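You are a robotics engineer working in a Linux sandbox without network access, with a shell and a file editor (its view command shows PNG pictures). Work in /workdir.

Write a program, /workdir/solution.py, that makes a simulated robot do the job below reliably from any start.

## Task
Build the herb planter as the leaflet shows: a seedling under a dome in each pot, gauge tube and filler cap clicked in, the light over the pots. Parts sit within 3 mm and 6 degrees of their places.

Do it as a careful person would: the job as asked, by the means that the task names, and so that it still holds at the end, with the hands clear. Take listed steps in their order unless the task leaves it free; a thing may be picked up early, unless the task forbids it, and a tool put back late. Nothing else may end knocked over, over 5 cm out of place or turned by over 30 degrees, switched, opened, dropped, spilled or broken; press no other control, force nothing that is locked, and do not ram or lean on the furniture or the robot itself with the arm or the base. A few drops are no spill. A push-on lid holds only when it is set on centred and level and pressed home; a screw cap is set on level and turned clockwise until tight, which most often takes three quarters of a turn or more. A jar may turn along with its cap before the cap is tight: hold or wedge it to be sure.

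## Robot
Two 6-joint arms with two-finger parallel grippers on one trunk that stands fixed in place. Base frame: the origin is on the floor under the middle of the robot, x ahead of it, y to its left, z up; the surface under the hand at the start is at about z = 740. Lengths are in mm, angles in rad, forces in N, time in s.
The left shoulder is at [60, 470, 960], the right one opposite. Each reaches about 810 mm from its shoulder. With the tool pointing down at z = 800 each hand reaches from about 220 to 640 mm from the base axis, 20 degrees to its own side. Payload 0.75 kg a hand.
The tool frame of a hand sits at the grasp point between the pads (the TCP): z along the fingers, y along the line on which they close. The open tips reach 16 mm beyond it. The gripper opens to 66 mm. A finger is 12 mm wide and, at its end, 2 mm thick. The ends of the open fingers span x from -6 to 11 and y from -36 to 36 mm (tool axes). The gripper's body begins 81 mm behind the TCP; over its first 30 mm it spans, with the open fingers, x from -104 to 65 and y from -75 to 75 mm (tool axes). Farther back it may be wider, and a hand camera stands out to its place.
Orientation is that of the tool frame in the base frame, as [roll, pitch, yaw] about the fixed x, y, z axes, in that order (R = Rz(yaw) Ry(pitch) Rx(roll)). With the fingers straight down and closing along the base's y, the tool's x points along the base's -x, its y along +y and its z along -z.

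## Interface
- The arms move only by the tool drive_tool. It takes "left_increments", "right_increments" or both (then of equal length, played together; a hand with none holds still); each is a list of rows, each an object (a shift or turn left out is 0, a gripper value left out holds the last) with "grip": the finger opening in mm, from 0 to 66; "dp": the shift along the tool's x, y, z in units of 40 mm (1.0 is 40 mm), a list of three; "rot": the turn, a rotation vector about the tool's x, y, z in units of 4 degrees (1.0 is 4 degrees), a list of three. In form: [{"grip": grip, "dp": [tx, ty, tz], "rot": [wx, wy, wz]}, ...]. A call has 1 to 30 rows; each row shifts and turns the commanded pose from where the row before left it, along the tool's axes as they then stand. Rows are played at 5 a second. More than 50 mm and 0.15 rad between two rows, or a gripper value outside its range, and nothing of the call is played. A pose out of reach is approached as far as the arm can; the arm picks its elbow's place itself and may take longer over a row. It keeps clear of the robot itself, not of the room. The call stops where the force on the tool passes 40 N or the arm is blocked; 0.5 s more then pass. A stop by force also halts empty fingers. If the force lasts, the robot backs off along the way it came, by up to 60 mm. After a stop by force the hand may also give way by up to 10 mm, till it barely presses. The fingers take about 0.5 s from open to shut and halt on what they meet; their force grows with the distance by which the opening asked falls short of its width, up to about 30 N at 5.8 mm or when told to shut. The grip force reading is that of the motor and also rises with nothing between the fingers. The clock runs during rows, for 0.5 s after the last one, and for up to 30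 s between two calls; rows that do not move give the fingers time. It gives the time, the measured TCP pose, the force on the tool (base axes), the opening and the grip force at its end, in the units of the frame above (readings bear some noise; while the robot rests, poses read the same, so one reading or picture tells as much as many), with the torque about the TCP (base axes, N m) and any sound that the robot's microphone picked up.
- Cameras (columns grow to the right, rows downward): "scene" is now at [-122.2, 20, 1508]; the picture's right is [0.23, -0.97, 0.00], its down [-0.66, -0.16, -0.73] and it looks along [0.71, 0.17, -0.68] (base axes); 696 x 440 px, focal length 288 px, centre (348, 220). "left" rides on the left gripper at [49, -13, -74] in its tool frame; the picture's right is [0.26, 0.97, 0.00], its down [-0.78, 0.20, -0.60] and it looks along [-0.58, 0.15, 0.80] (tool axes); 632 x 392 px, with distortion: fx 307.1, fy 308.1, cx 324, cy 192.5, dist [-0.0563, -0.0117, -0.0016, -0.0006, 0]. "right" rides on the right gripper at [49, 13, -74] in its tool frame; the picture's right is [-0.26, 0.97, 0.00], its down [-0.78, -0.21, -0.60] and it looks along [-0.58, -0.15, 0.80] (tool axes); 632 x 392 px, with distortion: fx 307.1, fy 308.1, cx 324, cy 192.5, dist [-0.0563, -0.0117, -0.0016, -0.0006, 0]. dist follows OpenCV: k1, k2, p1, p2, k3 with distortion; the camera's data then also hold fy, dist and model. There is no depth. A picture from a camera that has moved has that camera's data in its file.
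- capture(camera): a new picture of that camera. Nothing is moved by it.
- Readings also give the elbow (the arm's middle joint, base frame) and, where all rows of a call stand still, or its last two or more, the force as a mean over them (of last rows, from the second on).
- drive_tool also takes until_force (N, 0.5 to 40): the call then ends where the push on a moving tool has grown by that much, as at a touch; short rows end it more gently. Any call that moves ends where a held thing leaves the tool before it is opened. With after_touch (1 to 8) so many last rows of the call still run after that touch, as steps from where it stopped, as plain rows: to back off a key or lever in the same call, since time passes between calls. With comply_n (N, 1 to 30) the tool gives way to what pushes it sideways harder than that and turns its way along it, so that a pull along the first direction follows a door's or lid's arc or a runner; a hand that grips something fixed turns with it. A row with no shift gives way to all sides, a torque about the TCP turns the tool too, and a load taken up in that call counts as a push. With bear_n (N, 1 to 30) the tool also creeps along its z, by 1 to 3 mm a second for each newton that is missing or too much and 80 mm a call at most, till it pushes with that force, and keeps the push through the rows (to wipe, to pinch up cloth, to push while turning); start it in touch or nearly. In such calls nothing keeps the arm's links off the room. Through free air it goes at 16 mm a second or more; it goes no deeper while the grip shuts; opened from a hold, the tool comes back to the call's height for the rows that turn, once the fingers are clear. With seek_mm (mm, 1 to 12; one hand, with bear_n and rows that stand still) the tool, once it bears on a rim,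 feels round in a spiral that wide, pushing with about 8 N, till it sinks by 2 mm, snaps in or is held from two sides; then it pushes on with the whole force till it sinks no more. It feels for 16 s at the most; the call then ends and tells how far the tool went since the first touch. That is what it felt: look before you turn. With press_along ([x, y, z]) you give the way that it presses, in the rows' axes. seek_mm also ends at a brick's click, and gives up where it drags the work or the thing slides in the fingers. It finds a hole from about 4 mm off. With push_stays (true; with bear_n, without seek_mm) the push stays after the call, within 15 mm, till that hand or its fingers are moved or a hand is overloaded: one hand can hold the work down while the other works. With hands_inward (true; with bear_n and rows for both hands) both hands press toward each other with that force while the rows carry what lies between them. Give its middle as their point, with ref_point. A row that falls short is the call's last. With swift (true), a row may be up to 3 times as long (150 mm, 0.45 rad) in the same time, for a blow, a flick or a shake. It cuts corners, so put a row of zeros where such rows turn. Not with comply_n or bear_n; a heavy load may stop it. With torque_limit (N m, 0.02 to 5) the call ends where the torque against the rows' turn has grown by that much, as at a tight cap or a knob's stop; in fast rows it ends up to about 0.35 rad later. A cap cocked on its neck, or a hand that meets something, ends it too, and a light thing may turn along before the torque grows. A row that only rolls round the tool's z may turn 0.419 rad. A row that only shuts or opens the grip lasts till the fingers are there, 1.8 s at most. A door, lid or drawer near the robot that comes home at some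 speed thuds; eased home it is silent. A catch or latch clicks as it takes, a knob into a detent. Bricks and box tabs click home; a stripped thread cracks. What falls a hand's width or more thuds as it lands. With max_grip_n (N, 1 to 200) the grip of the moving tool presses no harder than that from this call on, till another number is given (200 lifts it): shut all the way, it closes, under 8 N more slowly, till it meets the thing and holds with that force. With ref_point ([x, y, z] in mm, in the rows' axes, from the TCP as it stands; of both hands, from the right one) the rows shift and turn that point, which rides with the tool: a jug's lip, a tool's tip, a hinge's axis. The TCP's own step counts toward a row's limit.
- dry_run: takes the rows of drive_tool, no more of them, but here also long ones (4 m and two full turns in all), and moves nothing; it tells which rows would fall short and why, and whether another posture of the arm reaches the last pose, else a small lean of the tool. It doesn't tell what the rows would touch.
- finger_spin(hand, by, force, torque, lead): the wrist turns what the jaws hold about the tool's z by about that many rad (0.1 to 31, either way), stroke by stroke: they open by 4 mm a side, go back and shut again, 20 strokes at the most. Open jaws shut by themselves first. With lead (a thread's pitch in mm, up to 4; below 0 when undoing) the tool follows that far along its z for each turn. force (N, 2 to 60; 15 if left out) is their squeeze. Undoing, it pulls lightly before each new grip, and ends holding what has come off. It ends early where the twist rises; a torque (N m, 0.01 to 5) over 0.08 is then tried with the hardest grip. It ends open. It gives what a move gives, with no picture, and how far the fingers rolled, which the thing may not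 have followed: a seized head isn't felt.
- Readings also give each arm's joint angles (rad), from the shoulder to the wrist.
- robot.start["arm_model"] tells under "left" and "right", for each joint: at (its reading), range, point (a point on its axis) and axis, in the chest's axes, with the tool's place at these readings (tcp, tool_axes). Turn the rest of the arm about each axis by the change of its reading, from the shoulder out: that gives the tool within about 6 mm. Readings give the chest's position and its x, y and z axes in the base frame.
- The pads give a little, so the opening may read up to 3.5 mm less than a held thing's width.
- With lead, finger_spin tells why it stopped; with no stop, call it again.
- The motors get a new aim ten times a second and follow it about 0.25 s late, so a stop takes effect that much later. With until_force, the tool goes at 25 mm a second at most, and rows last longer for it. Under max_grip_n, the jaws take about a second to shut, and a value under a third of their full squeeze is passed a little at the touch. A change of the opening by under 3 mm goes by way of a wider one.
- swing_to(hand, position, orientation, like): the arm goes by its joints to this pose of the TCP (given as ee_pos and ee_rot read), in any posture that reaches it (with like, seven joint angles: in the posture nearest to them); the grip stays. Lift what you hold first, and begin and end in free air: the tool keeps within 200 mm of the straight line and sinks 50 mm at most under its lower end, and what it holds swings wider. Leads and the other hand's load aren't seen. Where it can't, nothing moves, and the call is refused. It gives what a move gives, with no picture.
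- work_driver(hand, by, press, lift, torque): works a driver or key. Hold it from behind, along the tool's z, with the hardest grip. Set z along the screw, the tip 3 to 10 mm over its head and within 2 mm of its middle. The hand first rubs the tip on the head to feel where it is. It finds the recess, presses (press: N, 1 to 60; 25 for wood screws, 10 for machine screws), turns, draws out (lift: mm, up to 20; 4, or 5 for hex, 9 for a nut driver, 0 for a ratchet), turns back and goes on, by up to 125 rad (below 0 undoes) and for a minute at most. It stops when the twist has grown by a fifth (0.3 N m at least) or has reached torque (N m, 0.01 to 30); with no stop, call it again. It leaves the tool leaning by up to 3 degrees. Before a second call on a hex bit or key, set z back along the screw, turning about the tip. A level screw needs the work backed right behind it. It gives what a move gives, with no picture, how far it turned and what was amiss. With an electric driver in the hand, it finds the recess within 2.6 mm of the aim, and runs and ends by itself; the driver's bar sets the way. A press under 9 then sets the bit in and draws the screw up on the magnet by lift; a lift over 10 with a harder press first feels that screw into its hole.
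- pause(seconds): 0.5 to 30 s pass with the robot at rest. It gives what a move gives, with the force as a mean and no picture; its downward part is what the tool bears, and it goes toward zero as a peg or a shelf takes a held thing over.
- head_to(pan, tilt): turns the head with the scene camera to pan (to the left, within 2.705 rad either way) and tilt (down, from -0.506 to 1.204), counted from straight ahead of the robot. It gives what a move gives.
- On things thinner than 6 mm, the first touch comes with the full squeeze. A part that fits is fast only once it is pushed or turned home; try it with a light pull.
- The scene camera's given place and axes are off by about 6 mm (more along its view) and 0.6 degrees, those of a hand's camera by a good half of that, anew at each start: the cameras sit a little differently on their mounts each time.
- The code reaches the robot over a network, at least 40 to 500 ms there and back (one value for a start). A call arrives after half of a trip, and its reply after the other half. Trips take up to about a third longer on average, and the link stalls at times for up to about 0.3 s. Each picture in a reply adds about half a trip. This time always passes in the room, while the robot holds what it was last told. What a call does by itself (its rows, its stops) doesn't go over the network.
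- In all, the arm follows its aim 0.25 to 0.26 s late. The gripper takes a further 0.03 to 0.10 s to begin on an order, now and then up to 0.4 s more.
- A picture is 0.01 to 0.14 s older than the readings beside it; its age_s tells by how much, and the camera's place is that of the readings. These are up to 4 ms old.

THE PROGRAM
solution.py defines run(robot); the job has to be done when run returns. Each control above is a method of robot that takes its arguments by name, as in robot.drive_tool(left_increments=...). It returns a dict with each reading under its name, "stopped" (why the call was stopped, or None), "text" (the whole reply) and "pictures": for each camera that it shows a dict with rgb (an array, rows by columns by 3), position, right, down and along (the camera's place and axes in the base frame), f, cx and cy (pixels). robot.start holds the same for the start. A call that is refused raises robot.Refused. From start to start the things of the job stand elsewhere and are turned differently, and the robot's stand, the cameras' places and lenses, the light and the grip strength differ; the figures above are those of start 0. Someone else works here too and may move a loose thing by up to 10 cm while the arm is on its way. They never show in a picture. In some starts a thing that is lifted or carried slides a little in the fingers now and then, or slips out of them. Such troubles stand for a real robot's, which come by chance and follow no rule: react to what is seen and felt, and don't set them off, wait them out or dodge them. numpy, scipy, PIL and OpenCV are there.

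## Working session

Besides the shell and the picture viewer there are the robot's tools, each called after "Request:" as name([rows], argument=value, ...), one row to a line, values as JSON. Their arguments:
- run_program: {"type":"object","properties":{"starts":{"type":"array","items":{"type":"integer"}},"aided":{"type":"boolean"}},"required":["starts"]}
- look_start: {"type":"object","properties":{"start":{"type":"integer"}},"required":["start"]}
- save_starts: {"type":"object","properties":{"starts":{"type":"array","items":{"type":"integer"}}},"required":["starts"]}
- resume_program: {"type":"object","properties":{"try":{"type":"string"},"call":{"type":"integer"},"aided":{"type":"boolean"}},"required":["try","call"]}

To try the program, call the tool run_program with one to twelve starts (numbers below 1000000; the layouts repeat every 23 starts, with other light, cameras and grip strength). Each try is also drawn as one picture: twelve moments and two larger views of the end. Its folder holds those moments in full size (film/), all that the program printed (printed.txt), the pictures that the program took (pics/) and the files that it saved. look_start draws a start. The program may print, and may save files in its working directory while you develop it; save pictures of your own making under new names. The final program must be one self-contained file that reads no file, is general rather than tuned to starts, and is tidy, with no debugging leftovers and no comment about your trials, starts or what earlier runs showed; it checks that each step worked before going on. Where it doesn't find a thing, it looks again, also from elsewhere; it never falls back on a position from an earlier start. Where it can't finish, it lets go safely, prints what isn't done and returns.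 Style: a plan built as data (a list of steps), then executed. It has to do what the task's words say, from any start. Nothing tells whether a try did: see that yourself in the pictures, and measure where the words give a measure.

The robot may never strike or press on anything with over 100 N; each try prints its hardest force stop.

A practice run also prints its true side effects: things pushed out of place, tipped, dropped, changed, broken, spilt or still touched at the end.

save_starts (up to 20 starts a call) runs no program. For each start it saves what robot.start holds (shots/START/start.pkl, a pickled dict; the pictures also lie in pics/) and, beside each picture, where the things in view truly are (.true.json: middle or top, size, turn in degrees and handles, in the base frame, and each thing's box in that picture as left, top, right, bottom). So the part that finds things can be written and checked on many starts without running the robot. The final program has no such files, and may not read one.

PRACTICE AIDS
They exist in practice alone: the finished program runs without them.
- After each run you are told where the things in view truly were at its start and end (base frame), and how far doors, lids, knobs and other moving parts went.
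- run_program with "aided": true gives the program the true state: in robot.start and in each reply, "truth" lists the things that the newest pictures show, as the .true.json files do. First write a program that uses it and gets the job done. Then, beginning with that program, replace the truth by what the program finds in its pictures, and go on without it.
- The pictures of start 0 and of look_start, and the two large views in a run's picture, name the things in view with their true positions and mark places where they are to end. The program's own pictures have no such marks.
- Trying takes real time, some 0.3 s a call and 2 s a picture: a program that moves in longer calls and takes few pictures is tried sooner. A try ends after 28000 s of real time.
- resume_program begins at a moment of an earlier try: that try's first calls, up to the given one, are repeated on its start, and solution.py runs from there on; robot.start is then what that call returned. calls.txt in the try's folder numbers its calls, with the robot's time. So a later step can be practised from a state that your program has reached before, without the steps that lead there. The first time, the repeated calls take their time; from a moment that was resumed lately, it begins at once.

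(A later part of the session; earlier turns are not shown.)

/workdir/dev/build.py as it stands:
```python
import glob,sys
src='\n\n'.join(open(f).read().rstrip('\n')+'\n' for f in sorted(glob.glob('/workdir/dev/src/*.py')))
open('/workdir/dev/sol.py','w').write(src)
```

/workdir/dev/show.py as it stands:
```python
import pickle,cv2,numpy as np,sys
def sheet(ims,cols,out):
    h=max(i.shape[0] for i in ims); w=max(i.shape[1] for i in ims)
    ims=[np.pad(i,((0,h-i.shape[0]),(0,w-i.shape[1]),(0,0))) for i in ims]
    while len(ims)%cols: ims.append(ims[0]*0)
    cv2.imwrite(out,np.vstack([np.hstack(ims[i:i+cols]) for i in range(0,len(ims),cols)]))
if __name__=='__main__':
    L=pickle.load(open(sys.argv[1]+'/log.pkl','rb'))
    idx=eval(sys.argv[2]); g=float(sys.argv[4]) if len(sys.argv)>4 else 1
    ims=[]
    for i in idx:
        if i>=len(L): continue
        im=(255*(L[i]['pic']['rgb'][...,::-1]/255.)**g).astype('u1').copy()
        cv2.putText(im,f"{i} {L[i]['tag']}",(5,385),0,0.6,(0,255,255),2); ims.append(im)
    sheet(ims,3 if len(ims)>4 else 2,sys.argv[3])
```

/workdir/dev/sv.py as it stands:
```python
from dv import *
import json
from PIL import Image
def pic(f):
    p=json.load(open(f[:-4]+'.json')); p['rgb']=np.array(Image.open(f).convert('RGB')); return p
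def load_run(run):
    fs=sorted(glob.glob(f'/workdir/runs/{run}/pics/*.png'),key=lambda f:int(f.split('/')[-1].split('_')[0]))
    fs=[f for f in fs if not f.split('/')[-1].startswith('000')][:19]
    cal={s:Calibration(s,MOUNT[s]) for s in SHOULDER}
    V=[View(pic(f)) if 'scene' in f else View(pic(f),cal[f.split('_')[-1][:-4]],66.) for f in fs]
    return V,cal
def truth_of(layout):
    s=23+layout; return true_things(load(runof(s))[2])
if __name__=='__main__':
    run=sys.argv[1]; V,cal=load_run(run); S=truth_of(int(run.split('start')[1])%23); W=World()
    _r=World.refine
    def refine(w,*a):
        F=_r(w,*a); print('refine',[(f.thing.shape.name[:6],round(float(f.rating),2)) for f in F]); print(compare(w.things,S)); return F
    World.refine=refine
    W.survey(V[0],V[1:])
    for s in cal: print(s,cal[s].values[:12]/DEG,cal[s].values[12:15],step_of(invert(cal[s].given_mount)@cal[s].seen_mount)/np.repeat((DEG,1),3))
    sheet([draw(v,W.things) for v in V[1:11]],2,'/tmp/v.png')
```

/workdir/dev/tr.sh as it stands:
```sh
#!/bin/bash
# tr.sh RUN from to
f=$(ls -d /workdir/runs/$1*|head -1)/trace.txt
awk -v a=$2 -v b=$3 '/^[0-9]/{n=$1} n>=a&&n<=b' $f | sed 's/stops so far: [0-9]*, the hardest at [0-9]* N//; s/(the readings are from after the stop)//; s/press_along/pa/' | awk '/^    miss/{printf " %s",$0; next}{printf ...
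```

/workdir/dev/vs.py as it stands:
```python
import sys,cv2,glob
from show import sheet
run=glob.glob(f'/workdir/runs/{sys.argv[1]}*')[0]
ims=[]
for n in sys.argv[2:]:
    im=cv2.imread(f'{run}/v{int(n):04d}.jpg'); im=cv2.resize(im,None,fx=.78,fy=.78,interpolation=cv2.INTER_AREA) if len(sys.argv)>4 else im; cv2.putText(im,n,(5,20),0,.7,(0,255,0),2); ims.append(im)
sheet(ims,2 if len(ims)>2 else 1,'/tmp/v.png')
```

```bash
cd /workdir/dev; ./tr.sh 033_start48 303 385 200 | grep -E "^[0-9]+ [0-9]+s|route|CHECK|lowered" | cut -c1-130 | awk 'NR<16 || NR>68'; ls /workdir/runs/033_start48/v03*.jpg | tr '\n' ' ' | sed 's#/workdir/runs/033_start48/##g'; python vs.py 033_start48 314 342 361 369
```

```text
303 757s l 7 [286.4 36.9 880.7] F [0.1 0.5 0.9] gap 49.0 32.5 miss [1.4 1.1 0.1] [ 0.2 -0.1 0.1]
305 761s l 6 [286.3 37.3 874.8] F [ 0.8 -1. 3.2] gap 49.0 32.9 miss [0.3 0.9 1.1] [-0.3 -0.1 0.1]
306 763s l 5 [285.8 37.6 864.4] F [-0.1 -1. 2.4] gap 49.0 33.7 
 lowered [-0.7 1.8 0.4]
307 765s l 5 [287.2 35.4 852.7] F [ 0.4 -1.1 2.8] gap 49.0 32.8 
 lowered [ 0.7 -0.6 -0.5]
308 767s l 5 [287.5 35.6 842.2] F [ 0.6 -1.2 1.8] gap 49.0 33.2 
 lowered [ 0.6 -0.5 -0.3]
309 768s l 5 [286.5 36.4 831.9] F [ 1.8 -1.8 3.8] gap 49.0 32.7 
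 lowered [-0.8 -0.4 1.5]
310 770s l 3 [285. 37.4 829. ] F [-2.1 3.8 2.6] gap 57.8 0.1 
311 773s l 9 [284.7 35.8 851.3] F [ 0.7 -0.6 -5. ] gap 57.8 0.0 
312 774s l 0 {'position': [284.7, 35.8, 866.3], 'orientation': [-3.06, 0.32, 1.97]} [281.3 41.8 850. ] F [-1.2 1.2 -3.2] gap 57.8 
313 777s l 9 [279.9 26.2 884.6] F [ 1. -2.1 3. ] gap 57.8 0.1 
 CHECKPOINT pot 1 314
 lowered [-0.9 0.5 2.9]
363 889s r 6 [410.7 -28.9 847.3] F [0.2 0.4 2. ] gap 30.4 32.7 
 lowered [-0.5 -1.1 -1.4]
364 891s r 5 [411.4 -28.1 837.3] F [1. 0.7 2.4] gap 30.4 33.3 
 lowered [ 0.2 -0.1 0.5]
365 893s r 3 [411.4 -28.2 836.6] F [0.6 0. 1.9] gap 40.4 0.1 
366 896s r 11 [413.2 -26.3 869.8] F [ 1.3 1.5 -4. ] gap 40.4 0.0 
367 897s r 0 {'position': [413.2, -26.3, 884.8], 'orientation': [-3.14, 0.17, -2.3]} [411.1 -29.7 873.5] F [-4.8 -7.3 -2. ] gap 40
368 900s r 7 [385.5 -47.1 897.2] F [5.2 6.7 0.7] gap 40.4 0.0 
 CHECKPOINT seedling 3 369
 route 0.6 seedling True right tilt 8 q [0.15, 0.14, 2.42, -0.25, 0.59, 1.68] [1.17, 0.74, 1.19, -0.02, 1.07, 0.1]
370 907s r 22 [ 336.4 -437.5 877.1] F [1. 0.8 2.9] gap 40.4 0.1 
372 910s r 6 [ 334.6 -456.9 845.8] F [0.9 0.7 2.6] gap 47.4 0.1 
373 912s r 6 [ 333.1 -458.2 838.2] F [ 0.2 -1.3 3.2] gap 47.4 0.0 miss [-1.4 -1.5 -2.6] [-0.3 -0.1 -0.2]
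375 915s r 6 [ 334.7 -456.9 833.6] F [-2.3 -1.2 0.5] gap 47.4 0.0 miss [ 0. 0.4 -0.2] [-0. 0.2 0.2]
376 917s r 5 [ 336.7 -456.7 823.9] F [1.5 0.9 2.4] gap 47.4 0.1 
 lowered [2. 0.6 0.8]
377 919s r 5 [ 334.6 -456.9 812.5] F [1.8 0.3 2.5] gap 47.4 0.2 
 lowered [-0.1 0.4 -0. ]
378 921s r 5 [ 333.9 -456.8 803. ] F [1. 0.3 3. ] gap 47.4 0.0 
 lowered [-0.8 0.5 1.1]
379 923s r 3 [ 333.9 -457.8 802.7] F [-0.1 0.8 3.5] gap 30.2 32.9 
380 925s r 9 [ 331.7 -459. 828.5] F [-0.8 -0.5 -4.6] gap 30.2 32.9 
381 931s r 19 [ 442.6 -242.3 930.6] F [-6.5 -4.1 -1.3] gap 30.2 33.5 
382 936s r 19 [340.2 56.4 894.4] F [ -6.9 -12. -1.5] gap 30.2 32.2 
384 940s r 8 [302.1 32.7 890.9] F [7.9 5.1 5.9] gap 30.2 33.2 
385 942s r 7 [295.7 39.4 899.1] F [ 8. 1.3 10.5] gap 30.2 32.9 miss [12.9 -1.3 9.3] [ 0.8 -1.1 -0.6]
v0301.jpg v0304.jpg v0314.jpg v0317.jpg v0320.jpg v0328.jpg v0331.jpg v0342.jpg v0344.jpg v0347.jpg v0355.jpg v0358.jpg v0369.jpg v0371.jpg v0374.jpg v0383.jpg v0386.jpg [ WARN:0@0.031] global loadsave.cpp:275 findDecoder imread_('/workdir/runs/033_start48/v0361.jpg'): can't open/read file: check file path/integrity
Traceback (most recent call last):
  File "/workdir/dev/vs.py", line 6, in <module>
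    im=cv2.imread(f'{run}/v{int(n):04d}.jpg'); im=cv2.resize(im,None,fx=.78,fy=.78,interpolation=cv2.INTER_AREA) if len(sys.argv)>4 else im; cv2.putText(im,n,(5,20),0,.7,(0,255,0),2); ims.append(im)
                                                  ~~~~~~~~~~^^^^^^^^^^^^^^^^^^^^^^^^^^^^^^^^^^^^^^^^^^^^^^^^^^^^
cv2.error: OpenCV(4.12.0) /io/opencv/modules/imgproc/src/resize.cpp:4208: error: (-215:Assertion failed) !ssize.empty() in function 'resize'
```

```bash
cd /workdir/dev; python vs.py 033_start48 314 342 369 383; ./tr.sh 033_start48 314 330 200 | grep -E "^[0-9]+ [0-9]+s|route|CHECK|lowered" | cut -c1-130 | head -5
```

```text
 CHECKPOINT pot 1 314
 route 0.8 seedling True right tilt 8 q [0.46, 0.82, 1.15, -0.04, 1.03, 0.25] [0.78, 0.84, 1.01, 0.01, 1.15, -0.05]
315 785s l 22 [ 181.4 558.3 1020.6] F [1.9 2.7 3.2] gap 57.8 0.1 
316 790s r 19 [ 552.1 -224.9 877.1] F [-0.5 -0.3 1.9] gap 57.1 0.2 
318 793s r 6 [ 569.9 -225.3 844.3] F [-2.5 -0.7 0.7] gap 47.0 0.1 
```

View /tmp/v.png

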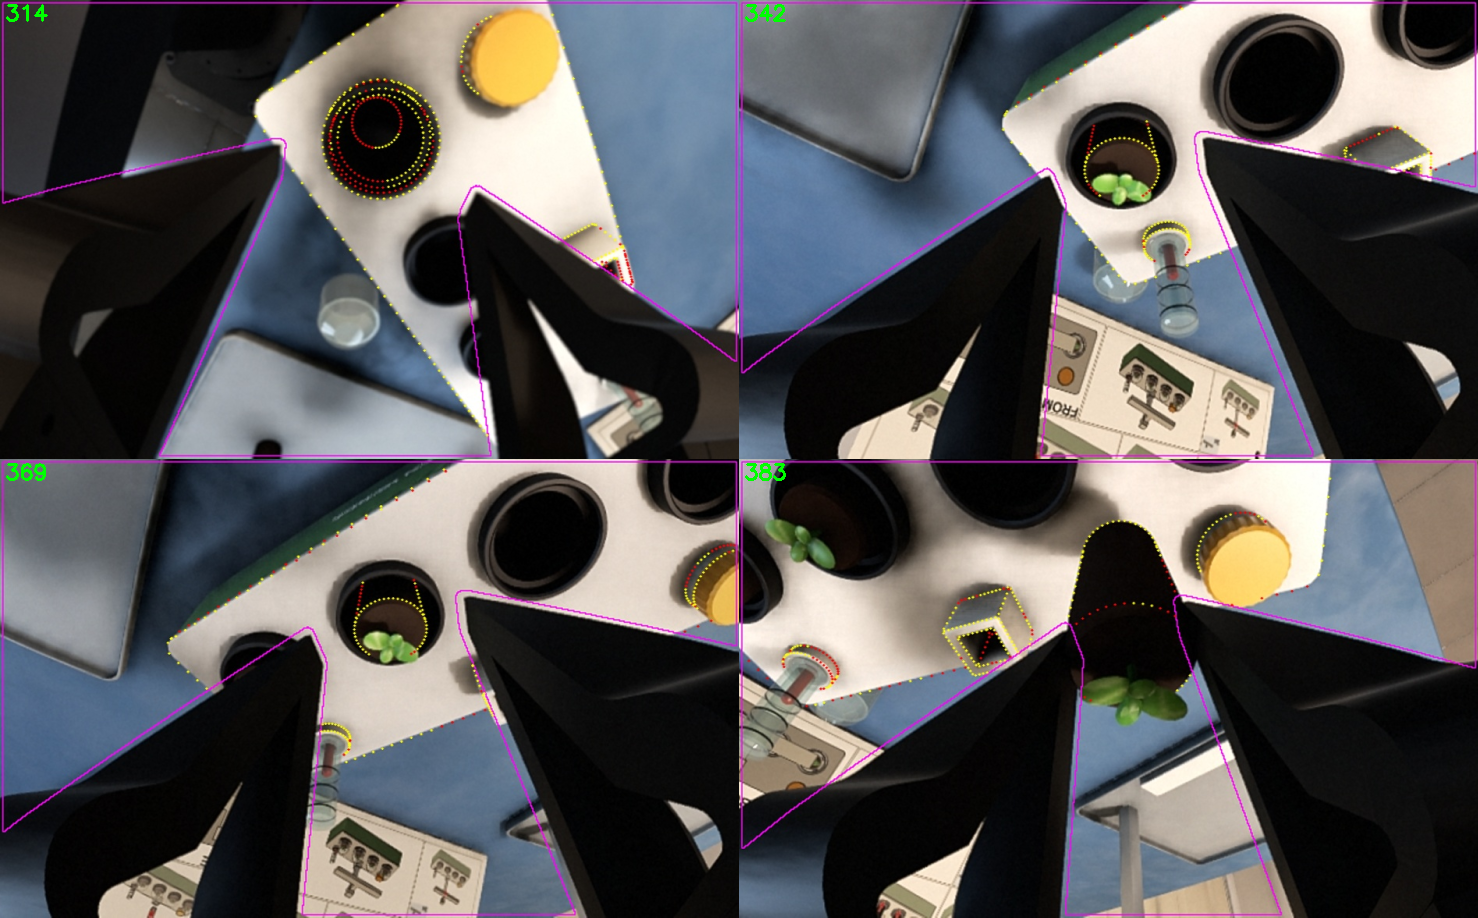

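```bash
cd /workdir/dev; cat src/40_vision.py
```

```text
# ---------------------------------------------------------------- pictures

# One finger's hull: x, distance from the gripping plane, z in the tool's axes; and its three plain edges.
FINGER = np.array([(-0.32, -0.73, 12.74), (9.92, -0.58, 13.0), (9.15, 1.25, 13.0), (-22.9, 5.4, -51), (23.0, 28.6, -53.5),
                   (26, 6, -51), (-23, 28, -53), (21, 30, -76), (-21, 30, -76), (21, 7, -76), (-21, 7, -76)])
FINGER_EDGES = ((0, 3, 0.05, 0.7, 16), (0, 1, 0.2, 0.8, 5), (2, 4, 0.05, 0.6, 16))


def finger_corners(gap):
    return [(FINGER + (0, gap / 2, 0)) * (1, sign, 1) for sign in (1, -1)]


class Fingers:
    """The open fingers as a shape in the tool's axes."""

    clear, marks, middle, radius = False, (), np.zeros(3), 60.0

    def __init__(self, gap):
        lines = [(corners[a], corners[b] - corners[a], np.linspace(*shares)[:, None])
                 for corners in finger_corners(gap) for a, b, *shares in FINGER_EDGES]
        self.points = np.vstack([start + shares * way for start, way, shares in lines])
        self.spans = np.vstack([(shares[1] - shares[0] + 0 * shares) * way for _, way, shares in lines])

    def edges(self, eye):
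        return self.points, self.spans


class Thing:
    def __init__(self, shape, pose):
        self.shape, self.pose = shape, pose

    @property
    def middle(self):
        return carry(self.pose, self.shape.middle)

    def distance(self, points):
        return self.shape.distance(carry(invert(self.pose), points))

    def hides(self, points, eye):
        back = invert(self.pose)
        return self.shape.blocks(carry(back, points), carry(back, eye), 0.6)


def ramp(values, low, high):
    return np.clip((values - low) / (high - low), 0, 1)


def balanced(rgb):
    """A picture's log colours, freed of exposure and colour cast by the blue of the table."""
    logs = np.log(cv2.GaussianBlur(rgb.astype(np.float32), (0, 0), 0.8) + 8)
    where = lattice([1], np.linspace(-0.6, 0.6, rgb.shape[0]), np.linspace(-1, 1, rgb.shape[1])).astype(np.float32)
    some, colours = where[::13], logs.reshape(-1, 3)[::13]
    cast = np.array([[0.2] * 3, [0.0] * 3, [0.0] * 3])
    for _ in range(4):
        red, green, blue = (colours - some @ cast).T
        table = (blue - red > 0.28) & (np.abs(green - (red + blue) / 2) < 0.12) & (green > 4.0)
        if table.sum() > 400:
            spots, excess = some[table], colours[table] - (4.35, 4.61, 4.83)
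            light = excess.mean(1, keepdims=True)
            cast = np.linalg.solve(spots.T @ spots + np.diag([0, 50, 50]), spots.T @ (excess - light))
            cast[0] += np.median(light)
    return logs - (where @ cast.astype(np.float32)).reshape(logs.shape)


def colours_of(rgb):
    """How well each pixel matches each named colour, from 0 to 255."""
    red, green, blue = balanced(rgb).transpose(2, 0, 1)
    light, tint, cool = (red + green + blue) / 3, green - (red + blue) / 2, blue - red
    plain = ramp(np.abs(cool), 0.4, 0.25) * ramp(tint, 0.16, 0.1)
    matches = {
        "green": ramp(tint, 0.14, 0.24) * ramp(green - red, 0, 0.06) * ramp(light, 2.8, 3.2),
        "blue": ramp(cool, 0.2, 0.35) * ramp(light, 3.0, 3.4) * ramp(tint, 0.2, 0.12),
        "white": plain * ramp(light, 4.9, 5.2),
        "pale": plain * ramp(light, 4.0, 4.4),
        "dark": ramp(light, 3.9, 3.4) * ramp(tint, 0.25, 0.15),
        "orange": ramp(-cool, 0.45, 0.7) * ramp(tint, 0.04, 0.12) * ramp(light, 4.1, 4.5),
        "red": ramp(red - green, 0.3, 0.55) * ramp(red, 3.9, 4.3),
    }
    return {name: (255 * match).astype(np.uint8) for name, match in matches.items()}


class View:
    """One picture, with the camera's pose as the calibration corrects it."""

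    def __init__(self, picture, calibration=None, gap=66.0):
        left, _, right = np.linalg.svd(np.array([picture["right"], picture["down"], picture["along"]], float).T)
        self.given = frame(picture["position"], left @ right)
        self.focal = np.array([picture["f"], picture.get("fy", picture["f"])])
        self.centre = np.array([picture["cx"], picture["cy"]])
        self.lens = np.array(picture.get("dist", np.zeros(5)), float)
        self.rgb = np.asarray(picture["rgb"], np.uint8)
        self.calibration, self.gap = calibration, gap
        self.reading = calibration and self.given @ invert(calibration.given_mount)
        self.slack = np.zeros(6)
        self.spread = np.repeat((0.07 * DEG, 0.4) if calibration else (0.8 * DEG, 8.0), 3)
        self.layers = {}
        self.update()

    def update(self):
        if self.calibration:
            self.tool = self.calibration.true_pose(self.reading)
            self.pose = self.tool @ self.calibration.mount @ motion(self.slack)
        else:
            self.pose = self.given @ motion(self.slack)
        self.eye = self.pose[:3, 3]

    def pixels(self, local):
        """Where points given in the camera's axes show; far outside if they are not in front."""
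        depth = np.maximum(local[..., 2], 1e-3)
        x, y = local[..., 0] / depth, local[..., 1] / depth
        k1, k2, p1, p2, _ = self.lens.tolist()
        x, y = np.clip(x, -50, 50), np.clip(y, -50, 50)
        r2 = np.minimum(x * x + y * y, 2.2)
        gain = 1 + r2 * (k1 + r2 * k2) + 2 * (p1 * y + p2 * x) * (r2 < 2.2)
        return np.stack([(x * gain + p2 * r2) * float(self.focal[0]) + float(self.centre[0]),
                         (y * gain + p1 * r2) * float(self.focal[1]) + float(self.centre[1])], -1)

    def project(self, points):
        return self.pixels((points - self.eye) @ self.pose[:3, :3])

    def layer(self, name):
        """The open area, the smoothed picture, a colour's match or, for a blur, the edges' directions."""
        if name not in self.layers:
            if name == "open":
                self.layers[name] = self.open_area()
            elif name == "smooth":
                self.layers[name] = cv2.GaussianBlur(self.rgb.astype(np.uint16) * 64, (0, 0), 0.6)
            elif isinstance(name, str):
                self.layers.update(colours_of(self.rgb))
            else:
                self.layers[name] = self.edge_field(name)
        return self.layers[name]

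    def edge_field(self, blur):
        smooth = cv2.GaussianBlur(self.rgb.astype(np.float32), (0, 0), 0.8)
        gx, gy = (cv2.Sobel(smooth, cv2.CV_32F, *order, scale=0.125) for order in ((1, 0), (0, 1)))
        xx, yy, xy = (gx * gx).sum(2), (gy * gy).sum(2), (gx * gy).sum(2)
        field = np.dstack([xx - yy, 2 * xy]) / (xx + yy + 16)[..., None] * self.layer("open")[..., None]
        return np.rint(127 * cv2.GaussianBlur(field, (0, 0), blur)).astype(np.int8)

    def open_area(self):
        """1 where the picture shows the room, 0 on the fingers and at the border."""
        area = np.zeros(self.rgb.shape[:2], np.uint8)
        area[3:-3, 3:-3] = 1
        if self.calibration:
            to_camera = invert(self.calibration.mount)
            for corners in finger_corners(self.gap):
                between = np.linspace(0, 1, 9)[:, None, None, None]
                local = carry(to_camera, (corners[:, None] * between + corners * (1 - between)).reshape(-1, 3))
                hull = cv2.convexHull(np.rint(self.pixels(local[local[:, 2] > 8])).astype(np.int32))
                cv2.fillConvexPoly(area, hull, 0)
                cv2.polylines(area, [hull], True, 0, 7)
        return area

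    def unexplained(self, things):
        """The open area without what the known things cover."""
        area = self.layer("open").copy()
        for thing in things:
            local = carry(invert(self.pose) @ thing.pose, thing.shape.skin)
            if self.faces(thing) and (local[:, 2] > 20).any():
                hull = cv2.convexHull(np.rint(self.pixels(local[local[:, 2] > 20])).astype(np.int32))
                cv2.fillConvexPoly(area, hull, 0)
                cv2.polylines(area, [hull], True, 0, 3)
        return area

    def look_up(self, name, pixels):
        layer = self.layer(name) if isinstance(name, (str, float)) else name
        columns = np.clip(pixels[..., 0] + 0.5, 0, layer.shape[1] - 1).astype(np.intp)
        rows = np.clip(pixels[..., 1] + 0.5, 0, layer.shape[0] - 1).astype(np.intp)
        return layer[rows, columns]

    def shows(self, points, others=()):
        """Which points lie in the open part of the picture and behind none of the other things."""
        shown = self.look_up("open", self.project(points)) > 0
        for other in others:
            if other.shape.clear or not shown.any():
                continue
            ways, middle = points - self.eye, other.middle - self.eye
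            along = np.clip(ways @ middle / (ways * ways).sum(1), 0, 1)
            near = np.flatnonzero(shown & (np.linalg.norm(along[:, None] * ways - middle, axis=1) < other.shape.radius))
            if len(near):
                shown[near] = ~other.hides(points[near], self.eye)
        return shown

    def weight(self, point):
        """How much this picture counts for what stands at a point."""
        return min(1.0, 400 / length(point - self.eye)) ** 2 if self.calibration else 0.3

    def faces(self, thing):
        """Whether any of the thing may be in the picture."""
        local = carry(invert(self.pose), thing.middle)
        return bool((np.abs(local[:2]) - local[2] * np.array([1.2, 0.75]) < 1.6 * thing.shape.radius).all())

    def find_edges(self, pixels, normals, reach):
        """For each pixel, the way along its normal to the likeliest edge, and whether there is one."""
        ways = np.arange(-reach - 1.5, reach + 1.6, 0.5)
        spots = (pixels[:, None] + ways[:, None] * normals[:, None]).astype(np.float32)
        aside = (normals[:, None, ::-1] * (1, -1)).astype(np.float32)
        profile = sum(cv2.remap(self.layer("smooth"), spots + k * aside, None, cv2.INTER_LINEAR) for k in (-1, 0, 1)) / np.float32(192)
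        slope = np.linalg.norm(profile[:, 4:] - profile[:, :-4] + 2 * (profile[:, 3:-1] - profile[:, 1:-3]), axis=2) / 4
        before, peak, after, ways = slope[:, :-2], slope[:, 1:-1], slope[:, 2:], ways[3:-3]
        merit = peak / (peak + 8) * np.exp(-(ways / reach) ** 2) * ((peak >= before) & (peak > after) & (peak > 2.5))
        pick = np.arange(len(pixels)), merit.argmax(1)
        bend = np.minimum(before[pick] - 2 * peak[pick] + after[pick], -1e-6)
        found = ways[pick[1]] + 0.25 * np.clip((before[pick] - after[pick]) / bend, -1, 1)
        return found, (merit[pick] > 0) * np.minimum(peak[pick] / 8, 1)

    def forget(self):
        self.layers.clear()


# ---------------------------------------------------------------- fitting models to pictures

class Outline:
    """The edges of one thing that one view shows, and where the picture has them."""

    def __init__(self, view, thing, scene):
        self.view, self.thing = view, thing
        points, spans = thing.shape.edges(carry(invert(thing.pose), view.eye))
        shown = view.shows(carry(thing.pose, points), [other for other in scene if other is not thing])
        self.points, self.spans = points[shown], spans[shown]

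    def near(self, point, reach):
        close = np.linalg.norm(self.points - point, axis=1) < reach
        self.points, self.spans = self.points[close], self.spans[close]
        return self

    def trace(self):
        """Where the edges should show, with their normals and weights."""
        pixels = self.view.project(carry(self.thing.pose, self.points))
        along = (self.view.project(carry(self.thing.pose, self.points + 0.1 * self.spans)) - pixels) * 10
        stretch = np.linalg.norm(along, axis=1) + 1e-9
        self.normals, self.weights = along[:, ::-1] * (1, -1) / stretch[:, None], np.minimum(stretch / 5, 1)
        return pixels

    def measure(self, reach):
        pixels = self.trace()
        way, self.strength = self.view.find_edges(pixels, self.normals, reach)
        self.found = pixels + way[:, None] * self.normals
        return self

    def doubt(self, point):
        """How unsure these edges would leave the place of a point of the thing, in mm."""
        self.trace()
        slopes = (self.slopes() @ adjoint(frame(point)))[:, 2:] * (0.01, 1, 1, 1)
        matrix = slopes.T @ (self.weights[:, None] * slopes) / (1 + self.weights.sum() / 80)
        return math.sqrt(np.trace(np.linalg.inv(matrix + np.diag([0.02, 0.02, 0.02, 1.0]))[:3, :3]))

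    def misses(self):
        return ((self.found - self.view.project(carry(self.thing.pose, self.points))) * self.normals).sum(1)

    def slopes(self):
        """How far each edge moves in the picture with a small step of the thing, in the base frame."""
        points = carry(self.thing.pose, self.points)
        pixels = self.view.project(points[:, None] + np.r_[np.zeros((1, 3)), 0.1 * np.eye(3)])
        shifts = ((pixels[:, 1:] - pixels[:, :1]) * self.normals[:, None]).sum(2) * 10
        return np.c_[np.cross(points, shifts), shifts]

    def equations(self, scale):
        misses, slopes = self.misses(), self.slopes()
        weights = self.weights * self.strength / (1 + (misses / scale) ** 2) ** 2 / scale**2
        weights /= 1 + self.weights.sum() / 80
        return slopes.T @ (weights[:, None] * slopes), slopes.T @ (weights * misses)

    def support(self):
        """How much edge lies where the model has it, and how much there should be."""
        return np.array([self.weights @ ((self.strength > 0) & (np.abs(self.misses()) < 1.1)), self.weights.sum()])


class Fit:
    """A thing's pose as a step from a first guess, with its spread in the axes of an anchor."""

    def __init__(self, thing, spread, anchor=None):
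        self.thing, self.guess, self.spread = thing, thing.pose, np.array(spread, float)
        self.anchor = frame(thing.pose[:3, 3]) if anchor is None else anchor
        self.step, self.doubt, self.agreed, self.seen = np.zeros(6), self.spread, 0.0, 0.0

    def update(self):
        self.thing.pose = self.anchor @ motion(self.step) @ invert(self.anchor) @ self.guess

    def slopes(self):
        return adjoint(self.anchor @ frame(self.step[3:]))

    @property
    def support(self):
        return self.agreed / max(self.seen, 1e-6)

    @property
    def rating(self):
        """About 1 where the pictures show the thing as they should, and less where they show little of it."""
        return self.agreed / (self.seen + 3) / self.thing.shape.sharp


def spread_of(shift, height, tilt, yaw):
    return np.array([tilt * DEG, tilt * DEG, yaw * DEG, shift, shift, height])


def adjust(views, fits, scene, reaches=(5, 3, 2), calibrate=False):
    """Moves the things, and with calibrate the cameras too, till the models' edges lie on the pictures'."""
    unknowns = {id(fit): (fit.step, fit.spread) for fit in fits}
    for view in views if calibrate else ():
        unknowns[id(view)] = (view.slack, view.spread)
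        if view.calibration:
            unknowns[id(view.calibration)] = (view.calibration.values, Calibration.SPREAD)
    ends = np.cumsum([len(values) for values, _ in unknowns.values()])
    places = {key: np.arange(end - len(unknowns[key][0]), end) for key, end in zip(unknowns, ends)}
    firmness = np.concatenate([spread for _, spread in unknowns.values()]) ** -2.0
    for index, reach in enumerate(reaches):
        if index in (0, len(reaches) - 1):
            outlines = [(fit, Outline(view, fit.thing, scene)) for view in views for fit in fits if view.faces(fit.thing)]
            outlines = [(fit, outline) for fit, outline in outlines if len(outline.points) > 3]
        for _, outline in outlines:
            outline.measure(reach)
        for _ in range(3):
            matrix, pull = np.diag(firmness), -firmness * np.concatenate([values for values, _ in unknowns.values()])
            cameras = {view: camera_slopes(view) for view in views} if calibrate else {}
            for fit, outline in outlines:
                terms = [(id(fit), fit.slopes())] + cameras.get(outline.view, [])
                place, slopes = np.concatenate([places[key] for key, _ in terms]), np.hstack([s for _, s in terms])
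                own_matrix, own_pull = outline.equations(0.4 * reach)
                matrix[np.ix_(place, place)] += slopes.T @ own_matrix @ slopes
                pull[place] += slopes.T @ own_pull
            change = np.linalg.solve(matrix, pull)
            for key, (values, _) in unknowns.items():
                values += change[places[key]]
            for item in fits + list(cameras):
                item.update()
    doubts = np.sqrt(np.diag(np.linalg.inv(matrix)))
    for fit in fits:
        fit.doubt = doubts[places[id(fit)]]
        fit.agreed, fit.seen = sum((outline.support() for owner, outline in outlines if owner is fit), np.zeros(2))
    return outlines


def camera_slopes(view):
    terms = [(id(view), -adjoint(view.pose))]
    if view.calibration:
        terms.append((id(view.calibration), -view.calibration.slopes(view.reading, view.pose)))
    return terms
```

```bash
cd /workdir/dev; cat dv.py | head -60; time python sv.py 033_start46 2>&1 | cut -c1-420 | tail -9;  ./tr.sh 033_start46 703 712 200
```

```text
import os; os.environ['OMP_NUM_THREADS']=os.environ['OPENBLAS_NUM_THREADS']='1'
import sys,pickle,time,glob; sys.path.insert(0,'/workdir/dev')
exec(open('/workdir/dev/build.py').read())
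import sol; from sol import *
from show import sheet
np.set_printoptions(suppress=True,linewidth=170,precision=2)
def reading_of(rd,side): return frame(rd[side+'_ee_pos'],Rotation.from_euler('xyz',rd[side+'_ee_rot']).as_matrix())
MOUNT={'left':frame((48.6,-12.8,-73.9),turn((-0.544,-0.419,1.265))),'right':frame((48.6,12.8,-74.3),turn((-0.448,-0.583,1.760)))}
def load(run,cal=None):
    L=pickle.load(open(f'/workdir/runs/{run}/log.pkl','rb')); cal=cal or {s:Calibration(s,MOUNT[s]) for s in SHOULDER}
    V=[View(l['pic']) if l['cam']=='scene' else View(l['pic'],cal[l['cam']],l['read'][l['cam']+'_finger_gap']) for l in L]
    T={}
    for l in L:
        for t in l['truth'] or []: T[(t['name'],tuple(np.round(np.array(t['centre'])/5)))]=t
    return V,cal,list(T.values()),L
NAMES={'planter trough':'TROUGH','planter deck':'DECK','seedling pot':'POT','basil seedling':'SEEDLING','seedling dome':'DOME','level float':'FLOAT','light post':'POST'}
def true_things(T):
    out=[]
    for t in T:
        if t['name'] in NAMES:
            th=Thing(getattr(sol,NAMES[t['name']]),upright(*t['centre'][:2],t['foot_top_z'][0],t['yaw']*DEG))
            if not any(length(o.middle-th.middle)<8 for o in out): out.append(th)
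    return out
def draw(view,things,z=1,scene=None,gamma=1,crop=None,mask=True):
    im=(255*(view.rgb[...,::-1]/255.)**gamma).astype('u1')
    if mask:
        m=view.layer('open'); im[(m==0)&(cv2.dilate(m,np.ones((3,3)))>0)]=(255,0,255)
    im=cv2.resize(im,None,fx=z,fy=z,interpolation=cv2.INTER_CUBIC)
    for t in things:
        if not view.faces(t): continue
        o=Outline(view,t,things if scene is None else scene)
        if not len(o.points): continue
        o.measure(2); ok=(o.strength>0)&(abs(o.misses())<1.1)
        for u,k in zip((view.project(carry(t.pose,o.points))+.5)*z-.5,ok):
            cv2.circle(im,tuple(np.rint(u*8).astype(int).tolist()),8 if z>1.4 else 4,(0,255,255) if k else (0,0,255),-1,cv2.LINE_AA,3)
    if crop is not None:
        c=(view.project(np.array(crop[0],float))*z).astype(int); r=int(crop[1]*z); im=np.pad(im,((r,r),(r,r),(0,0))); c=np.clip(c,0,[im.shape[1]-2*r,im.shape[0]-2*r]); im=im[c[1]:c[1]+2*r,c[0]:c[0]+2*r]
    return im

def topdown(v,z,x0=200,x1=850,y0=-650,y1=750,res=1.5):
    X,Y=np.meshgrid(np.arange(x1,x0,-res),np.arange(y1,y0,-res),indexing='ij'); u=v.project(np.stack([X,Y,0*X+z],-1)).astype('f4')
    return cv2.remap(v.rgb[...,::-1],u,None,cv2.INTER_LINEAR),v.look_up('open',u)
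def runof(s): return ('011' if s<35 else '012')+f'_start{s}'
def calibrated(s):
    V,cal,T,L=load(runof(s)); S=true_things(T)
    for side in cal:
        vs=[v for v in V if v.calibration is cal[side]]; sup=find_mount(vs); assert sup>.6,(s,side,sup)
        cal[side].values[12:14]-=align(vs,[t for t in S if t.shape in(TROUGH,DECK,POT)]); [v.update() for v in vs]
    F=[Fit(t,spread_of(.4,.3,2 if t.shape is DECK else .1,.4)) for t in S]
    adjust(V,F,S,(10,7,5,3,2,2),True)
    for v in V: v.forget()
    return V,S,F

def truecal(s):
    f=f'/tmp/tc{s}.pkl'
    if not os.path.exists(f):
        V,S,F=calibrated(s); cal={v.calibration.side:v.calibration for v in V if v.calibration}
        pickle.dump(({k:(c.values,c.seen_mount) for k,c in cal.items()},[v.slack for v in V],[(t.shape.name,t.pose,ff.support) for t,ff in zip(S,F)]),open(f,'wb'))
    C,SL,S=pickle.load(open(f,'rb')); V,cal,T,L=load(runof(s))
    for k in cal: cal[k].values[:]=C[k][0]; cal[k].seen_mount=C[k][1]
maxerr 0.3 [-0.3, -0.3]
refine [('trough', 1.01), ('leafle', 1.14), ('deck', 1.05), ('lamp', 1.09), ('tray', 1.3), ('tray', 1.1), ('pot', 1.16), ('pot', 1.1), ('pot', 1.03), ('pot', 1.1), ('seedli', 1.09), ('seedli', 1.06), ('seedli', 1.08), ('seedli', 1.08)]
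maxerr 0.6 [-0.2, -0.2]
refine [('trough', 1.01), ('leafle', 1.14), ('deck', 1.09), ('lamp', 1.11), ('tray', 1.28), ('tray', 1.08), ('pot', 1.16), ('pot', 1.12), ('pot', 1.02), ('pot', 1.1), ('seedli', 1.09), ('seedli', 1.06), ('seedli', 1.06), ('seedli', 1.08), ('filler', 0.94), ('float', 0.98), ('dome', 1.04), ('dome', 1.05), ('dome', 1.0), ('dome', 1.01), ('gauge ', 1.11)]
maxerr 0.8 [-0.2, -0.2]
refine [('trough', 1.01), ('leafle', 1.14), ('deck', 1.09), ('lamp', 1.11), ('tray', 1.27), ('tray', 1.1), ('pot', 1.16), ('pot', 1.11), ('pot', 1.02), ('pot', 1.1), ('seedli', 1.09), ('seedli', 1.06), ('seedli', 1.06), ('seedli', 1.08), ('filler', 0.93), ('float', 1.02), ('dome', 1.04), ('dome', 1.05), ('dome', 1.01), ('dome', 0.99), ('gauge ', 1.12)]
maxerr 0.8 [-0.2, -0.2]
left [-0.8  -0.04  0.32  2.94 -0.49  1.5   0.03 -0.11 -0.01  0.01 -0.28  0.07] [2.49 0.91 0.45] [-0.18  0.02  0.26 -0.05  4.14 -2.  ]
right [ 0.2  -0.02 -0.31 -0.73 -1.03  1.2  -0.08 -0.17 -0.05  0.04  0.31  0.02] [-3.48 -0.64 -0.58] [-0.19 -0.02 -0.11  0.66 -0.58  0.97]

703 1428s r 11 [ 330. -121.1 881.3] F [ 0.6 0.8 -3. ] gap 50.5 0.0 
704 1429s r 0 {'position': [330.0, -121.1, 896.3], 'orientation': [-3.13, -0.02, -2.63]} [ 326.9 -125.2 883.8] F [-2.1 -2.5 -2.2] gap 50.5 0.0 
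705 1432s r 7 [ 308.1 -130.4 913.4] F [1.5 2.6 1.7] gap 50.5 0.0 
706 capture right
 refit deck step [0. 0. 0.2] [-0.4 -0.9 0. ] doubt [0.1 0.1 0.1] [0.2 0.2 0.5] rating 1.06 seen 142 vs truth 
 fit_seated dome step [ 1.4 -1.5 -0. ] [ 0.1 -0. 1.2] doubt [0.5 0.6 2. ] [0.4 0.3 0.7] rating 0.88 seen 111 vs truth 
 verdict dome 4 rating 0.88 True
 CHECKPOINT dome 4 706
 route 3.4 post True left tilt 32 q [0.78, 0.98, 0.8, -0.43, 0.97, 0.88] [0.84, 0.59, 1.31, 0.49, 0.87, -0.99]
707 1437s r 18 [ 171.6 -554.6 1020.1] F [ 3.1 -2.3 1.5] gap 50.5 0.1 
708 1442s l 24 [539.4 67.8 902.6] F [ 1.7 -0.7 2.7] gap 57.6 0.0 
709 capture left
 refit post step [0. 0. 0.] [0. 0. 0.] doubt [0.1 0.1 1.5] [1.1 0.4 0.8] rating 0.37 seen 113 vs truth 
 refit post step [ 0. 0. -6.5] [132. 0.6 0. ] doubt [0.1 0.1 1.6] [2.2 0.4 0.9] rating 0.63 seen 91 vs truth 
 TROUBLE the post is not where it was
710 1445s l 10 [544.5 67.9 944. ] F [-6.1 5.1 -3.7] gap 57.6 0.1 
711 1446s l 0 {'position': [541.88, 70.32, 957.83], 'orientation': [3.06, 0.36, 2.64]} [540.6 71.6 941.9] F [-6.1 6. -3.4] gap 57.6 0.0 
712 1449s l 10 [595.6 169.6 865.1] F [ 7.1 -3.4 0.1] gap 65.5 0.0 
real	1m37.753s
user	1m36.227s
sys	0m0.134s
```

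```bash
cd /workdir/dev; ls; wc -l src/*.py; cat build.py harness.py ed.py
```

```text
__pycache__
build.py
cache_worlds.py
deckfit.py
design.py
dims.py
dv.py
ed.py
ends.py
exp.py
harness.py
kin0.py
mock.py
mon.sh
mosaic.py
plan_draw.py
plot.py
show.py
sm.sh
sol.py
src
src_old1
src_old2
src_old3
src_old4
sv.py
t1.py
t10.py
t11.py
t12.py
t13.py
t14.py
t15.py
t16.py
t17.py
t18.py
t19.py
t2.py
t20.py
t21.py
t22.py
t23.py
t24.py
t3.py
t30.py
t31.py
t32.py
t33.py
t4.py
t40.py
t41.py
t5.py
t50.py
t51.py
t52.py
t53.py
t54.py
t6.py
t7.py
t8.py
t9.py
tr.sh
vis.py
vs.py
worlds
xlib.py
    28 src/00_head.py
    80 src/10_geometry.py
   147 src/20_shapes.py
    53 src/25_parts.py
    82 src/30_kinematics.py
   339 src/40_vision.py
   194 src/50_search.py
   219 src/60_world.py
   192 src/70_arm.py
    18 src/75_plan.py
   293 src/80_planning.py
   373 src/90_build.py
  2018 total
import glob,sys
src='\n\n'.join(open(f).read().rstrip('\n')+'\n' for f in sorted(glob.glob('/workdir/dev/src/*.py')))
open('/workdir/dev/sol.py','w').write(src)
import os; os.environ['OMP_NUM_THREADS']=os.environ['OPENBLAS_NUM_THREADS']='1'
import sys,pickle,time,glob; sys.path.insert(0,'/workdir/dev')
import sol; from sol import *
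np.set_printoptions(suppress=True,linewidth=200,precision=1)
def draw(view,things,scene,z=1.5):
    im=view.rgb[...,::-1].copy(); m=view.layer('open'); im[(m==0)&(cv2.dilate(m,np.ones((3,3)))>0)]=(255,0,255)
    im=cv2.resize(im,None,fx=z,fy=z,interpolation=cv2.INTER_CUBIC)
    for t in things:
        o=Outline(view,t,scene)
        if not len(o.points): continue
        o.measure(2); ok=(o.strength>0)&(abs(o.misses())<1.1)
        for u,k in zip((view.project(carry(t.pose,o.points))+.5)*z-.5,ok):
            cv2.circle(im,tuple(np.rint(u*8).astype(int).tolist()),8,(0,255,255) if k else (0,0,255),-1,cv2.LINE_AA,3)
    return im
CMD={}
class Rec:
    def __init__(s,robot,n=0):
        s.r=robot; s.start=robot.start; s.Refused=robot.Refused; s.n=n; s.truth={}; s.last=robot.start; s.file=open('trace.txt','w',buffering=1); s.pic=0; s.raw=[]
    def log(s,*a): print(*a,file=s.file)
    def __getattr__(s,name):
        def call(**kw):
            d=getattr(s.r,name)(**kw); s.n+=1
            if name=='capture':
                s.pic=s.n; s.truth=d.get('truth'); s.log(s.n,'capture',kw['camera'])
            else:
                s.last=d; s.raw.append((s.n,name,kw,{k:v for k,v in d.items() if k not in ('pictures','truth')},CMD.get('c'))); side=kw.get('hand') or ('left' if 'left_increments' in kw else 'right'); rows=kw.get(side+'_increments',[])
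                extra=[l for l in d['text'].split('\n') if not l.startswith(('left_','right_','clock','chest','head pan')) and 'joints allow' not in l]
                s.log(s.n,'%.0fs'%d['clock'],side[0],len(rows),{k:(np.round(v,2).tolist()) for k,v in kw.items() if not k.endswith('increments') and k!='hand'} or '',np.array(d[side+'_ee_pos']),'F',np.array(d[side+'_contact_force']),'gap',d[side+'_finger_gap'],d[side+'_grip_force'],' | '.join(extra))
            return d
        return call
REC=None
def log(*a): REC.log('   ',*a)
def save(b,name):
    r=b.robot; b.robot=None; b.head_poses=None
    for a in b.arms:
        a.robot=None
        if a.view: a.view.forget()
    pickle.dump((b,r.n),open(f'cp_{name}.pkl'.replace(' ','_'),'wb')); b.robot=r
    for a in b.arms: a.robot=r
    pickle.dump(r.raw,open('raw.pkl','wb')); log('CHECKPOINT',name,r.n); pass
def begin(robot,resume=None):
    global REC
    REC=Rec(robot)
    if resume:
        b,REC.n=pickle.load(open(resume,'rb')); b.robot=REC
        for a in b.arms: a.robot=REC; a.__dict__.setdefault('clicked',False)
    else: b=Builder(REC)
    return b
FITS={}
def dump(b,view,fit,tag):
    FITS.setdefault(REC.pic,[]).append(fit.thing)
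    cv2.imwrite(f'v{REC.pic:04d}.jpg',draw(view,FITS[REC.pic],b.world.things))
    layers=view.layers; view.layers={}; pickle.dump((view,[(t.shape.name,t.pose) for t in b.world.things]),open(f'v{REC.pic:04d}.pkl','wb')); view.layers=layers
    t=fit.thing; tr=[x for x in REC.truth or [] if t.shape.name.split()[-1]==x['name'].split()[-1] or (t.shape is LAMP and x['name']=='grow light')]
    e=min((t.middle-x['centre'] for x in tr),key=length,default='')
    log(tag,t.shape.name,'step',fit.step[:3]/DEG,fit.step[3:],'doubt',fit.doubt[:3]/DEG,fit.doubt[3:],'rating %.2f seen %.0f'%(fit.rating,fit.seen),'vs truth',e)
def wrap(cls,name,after):
    f=getattr(cls,name)
    def g(*a,**k):
        r=f(*a,**k); after(r,*a,**k); return r
    setattr(cls,name,g)
class B: pass
def _refit(fit,w,views,*a,**k):
    b=B(); b.world=w; dump(b,views[-1],fit,'refit')
wrap(World,'refit',_refit)
def _review(r,w,views,*a,**k):
    cv2.imwrite(f'v{REC.pic:04d}.jpg',draw(views[-1],w.things,w.things))
    log('reviewed; lost',[t.shape.name for t in w.lost],'missing',[s.name for s in w.missing()],'not upright',[(t.shape.name,t.middle.round().tolist(),round(tilt_of(t.pose)/DEG)) for t in w.things if tilt_of(t.pose)>.1 and t.shape is not LEAFLET])
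wrap(World,'review',_review)
_rev=World.review
def review(w,views,*a):
    for v in views: v.forget()
    pickle.dump((w,views,a),open(f'review{REC.pic:04d}.pkl','wb')); return _rev(w,views,*a)
World.review=review
wrap(Builder,'fit_load',lambda fit,b,arm,view,*a,**k:dump(b,view,fit,'load'))
wrap(Arm,'nudge',lambda r,arm,pose,h:log('miss',arm.miss(raised(pose,h)),turn_of(arm.pose@invert(pose))/DEG))
_drive=Arm.drive
def drive(arm,*a,**k):
    CMD['c']=arm.command; return _drive(arm,*a,**k)
Arm.drive=drive
def show_route(r):
    t=r.start@r.grasp; e=r.end@r.grasp
    log('route %.1f'%r.cost,r.thing.shape.name,r.final,r.arm.side,'tilt %.0f'%(math.acos(-r.grasp[2,2])/DEG),'q',inverse(r.arm.side,t).round(2).tolist(),inverse(r.arm.side,e).round(2).tolist())
SH={s.name:s for s in STOCK}
def _shape(n): return SH[n]
Shape.__reduce__=lambda s:(_shape,(s.name,))
SH['footprint']=FOOTPRINT
sol.log,sol.dump,sol.show_route=log,dump,show_route

def _seated(r,w,views,step,thing,*a):
    log('verdict',step.name,'rating %.2f'%r[0],r[1])
wrap(World,'fit_seated',_seated)
_bf=sol.best_fit
def best_fit(thing,views,scene,spread,anchor=None):
    fit=_bf(thing,views,scene,spread,anchor); who=sys._getframe(1).f_code.co_name
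    if who in ('fit_seated','fit_lean'):
        b=B(); b.world=B(); b.world.things=scene; dump(b,views[-1],fit,who)
    return fit
sol.best_fit=best_fit
_work=Builder.work
class Stop(Exception): pass
UNTIL=[None]
def work(b,move,*a):
    name=a[0].name if a else move.__name__
    if name in b.world.built: return True
    r=_work(b,move,*a)
    if r: save(b,name)
    else: log('FAILED',name); print('FAILED',name)
    if name==UNTIL[0]: raise Stop
    return r
Builder.work=work
def finish(b,site=False,until=None):
    UNTIL[0]=until
    try:
        if site: b.work(b.site_trough)
        b.build()
    except Stop: pass
    b.work(b.withdraw); print('undone',b.undone(),'cpu %.0f'%time.process_time())
def whole(robot,until=None):
    b=begin(robot)
    if b.work(b.survey): finish(b,True,until)
def resume(robot,run,name,until=None):
    finish(begin(robot,glob.glob(f'/workdir/runs/{run}*/cp_{name}.pkl')[0]),name=='survey',until)
import fcntl,ctypes,gc
_survey=World.survey
def survey(w,overview,views):
    files=[open(f'/tmp/survey{k}.lock','w') for k in range(3)]; got=None
    with open('/tmp/surveyq.lock','w') as q:
        fcntl.flock(q,fcntl.LOCK_EX)
        while got is None:
            for f in files:
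                try: fcntl.flock(f,fcntl.LOCK_EX|fcntl.LOCK_NB); got=f; break
                except OSError: pass
            else:
                import select; select.select([],[],[],1.0)
    try: return _survey(w,overview,views)
    finally:
        for v in [overview,*views]: v.forget()
        gc.collect(); ctypes.CDLL('libc.so.6').malloc_trim(0)
        for f in files: f.close()
World.survey=survey
def sub(p,*pairs):
    p='/workdir/dev/src/'+p; s=open(p).read()
    for a,b in zip(pairs[::2],pairs[1::2]):
        assert s.count(a)==1,(p,a,s.count(a)); s=s.replace(a,b)
    open(p,'w').write(s)
def cut(p,a,b,new):
    p='/workdir/dev/src/'+p; s=open(p).read(); i=s.index(a); j=s.index(b,i) if b else len(s)
    open(p,'w').write(s[:i]+new+s[j:])
```

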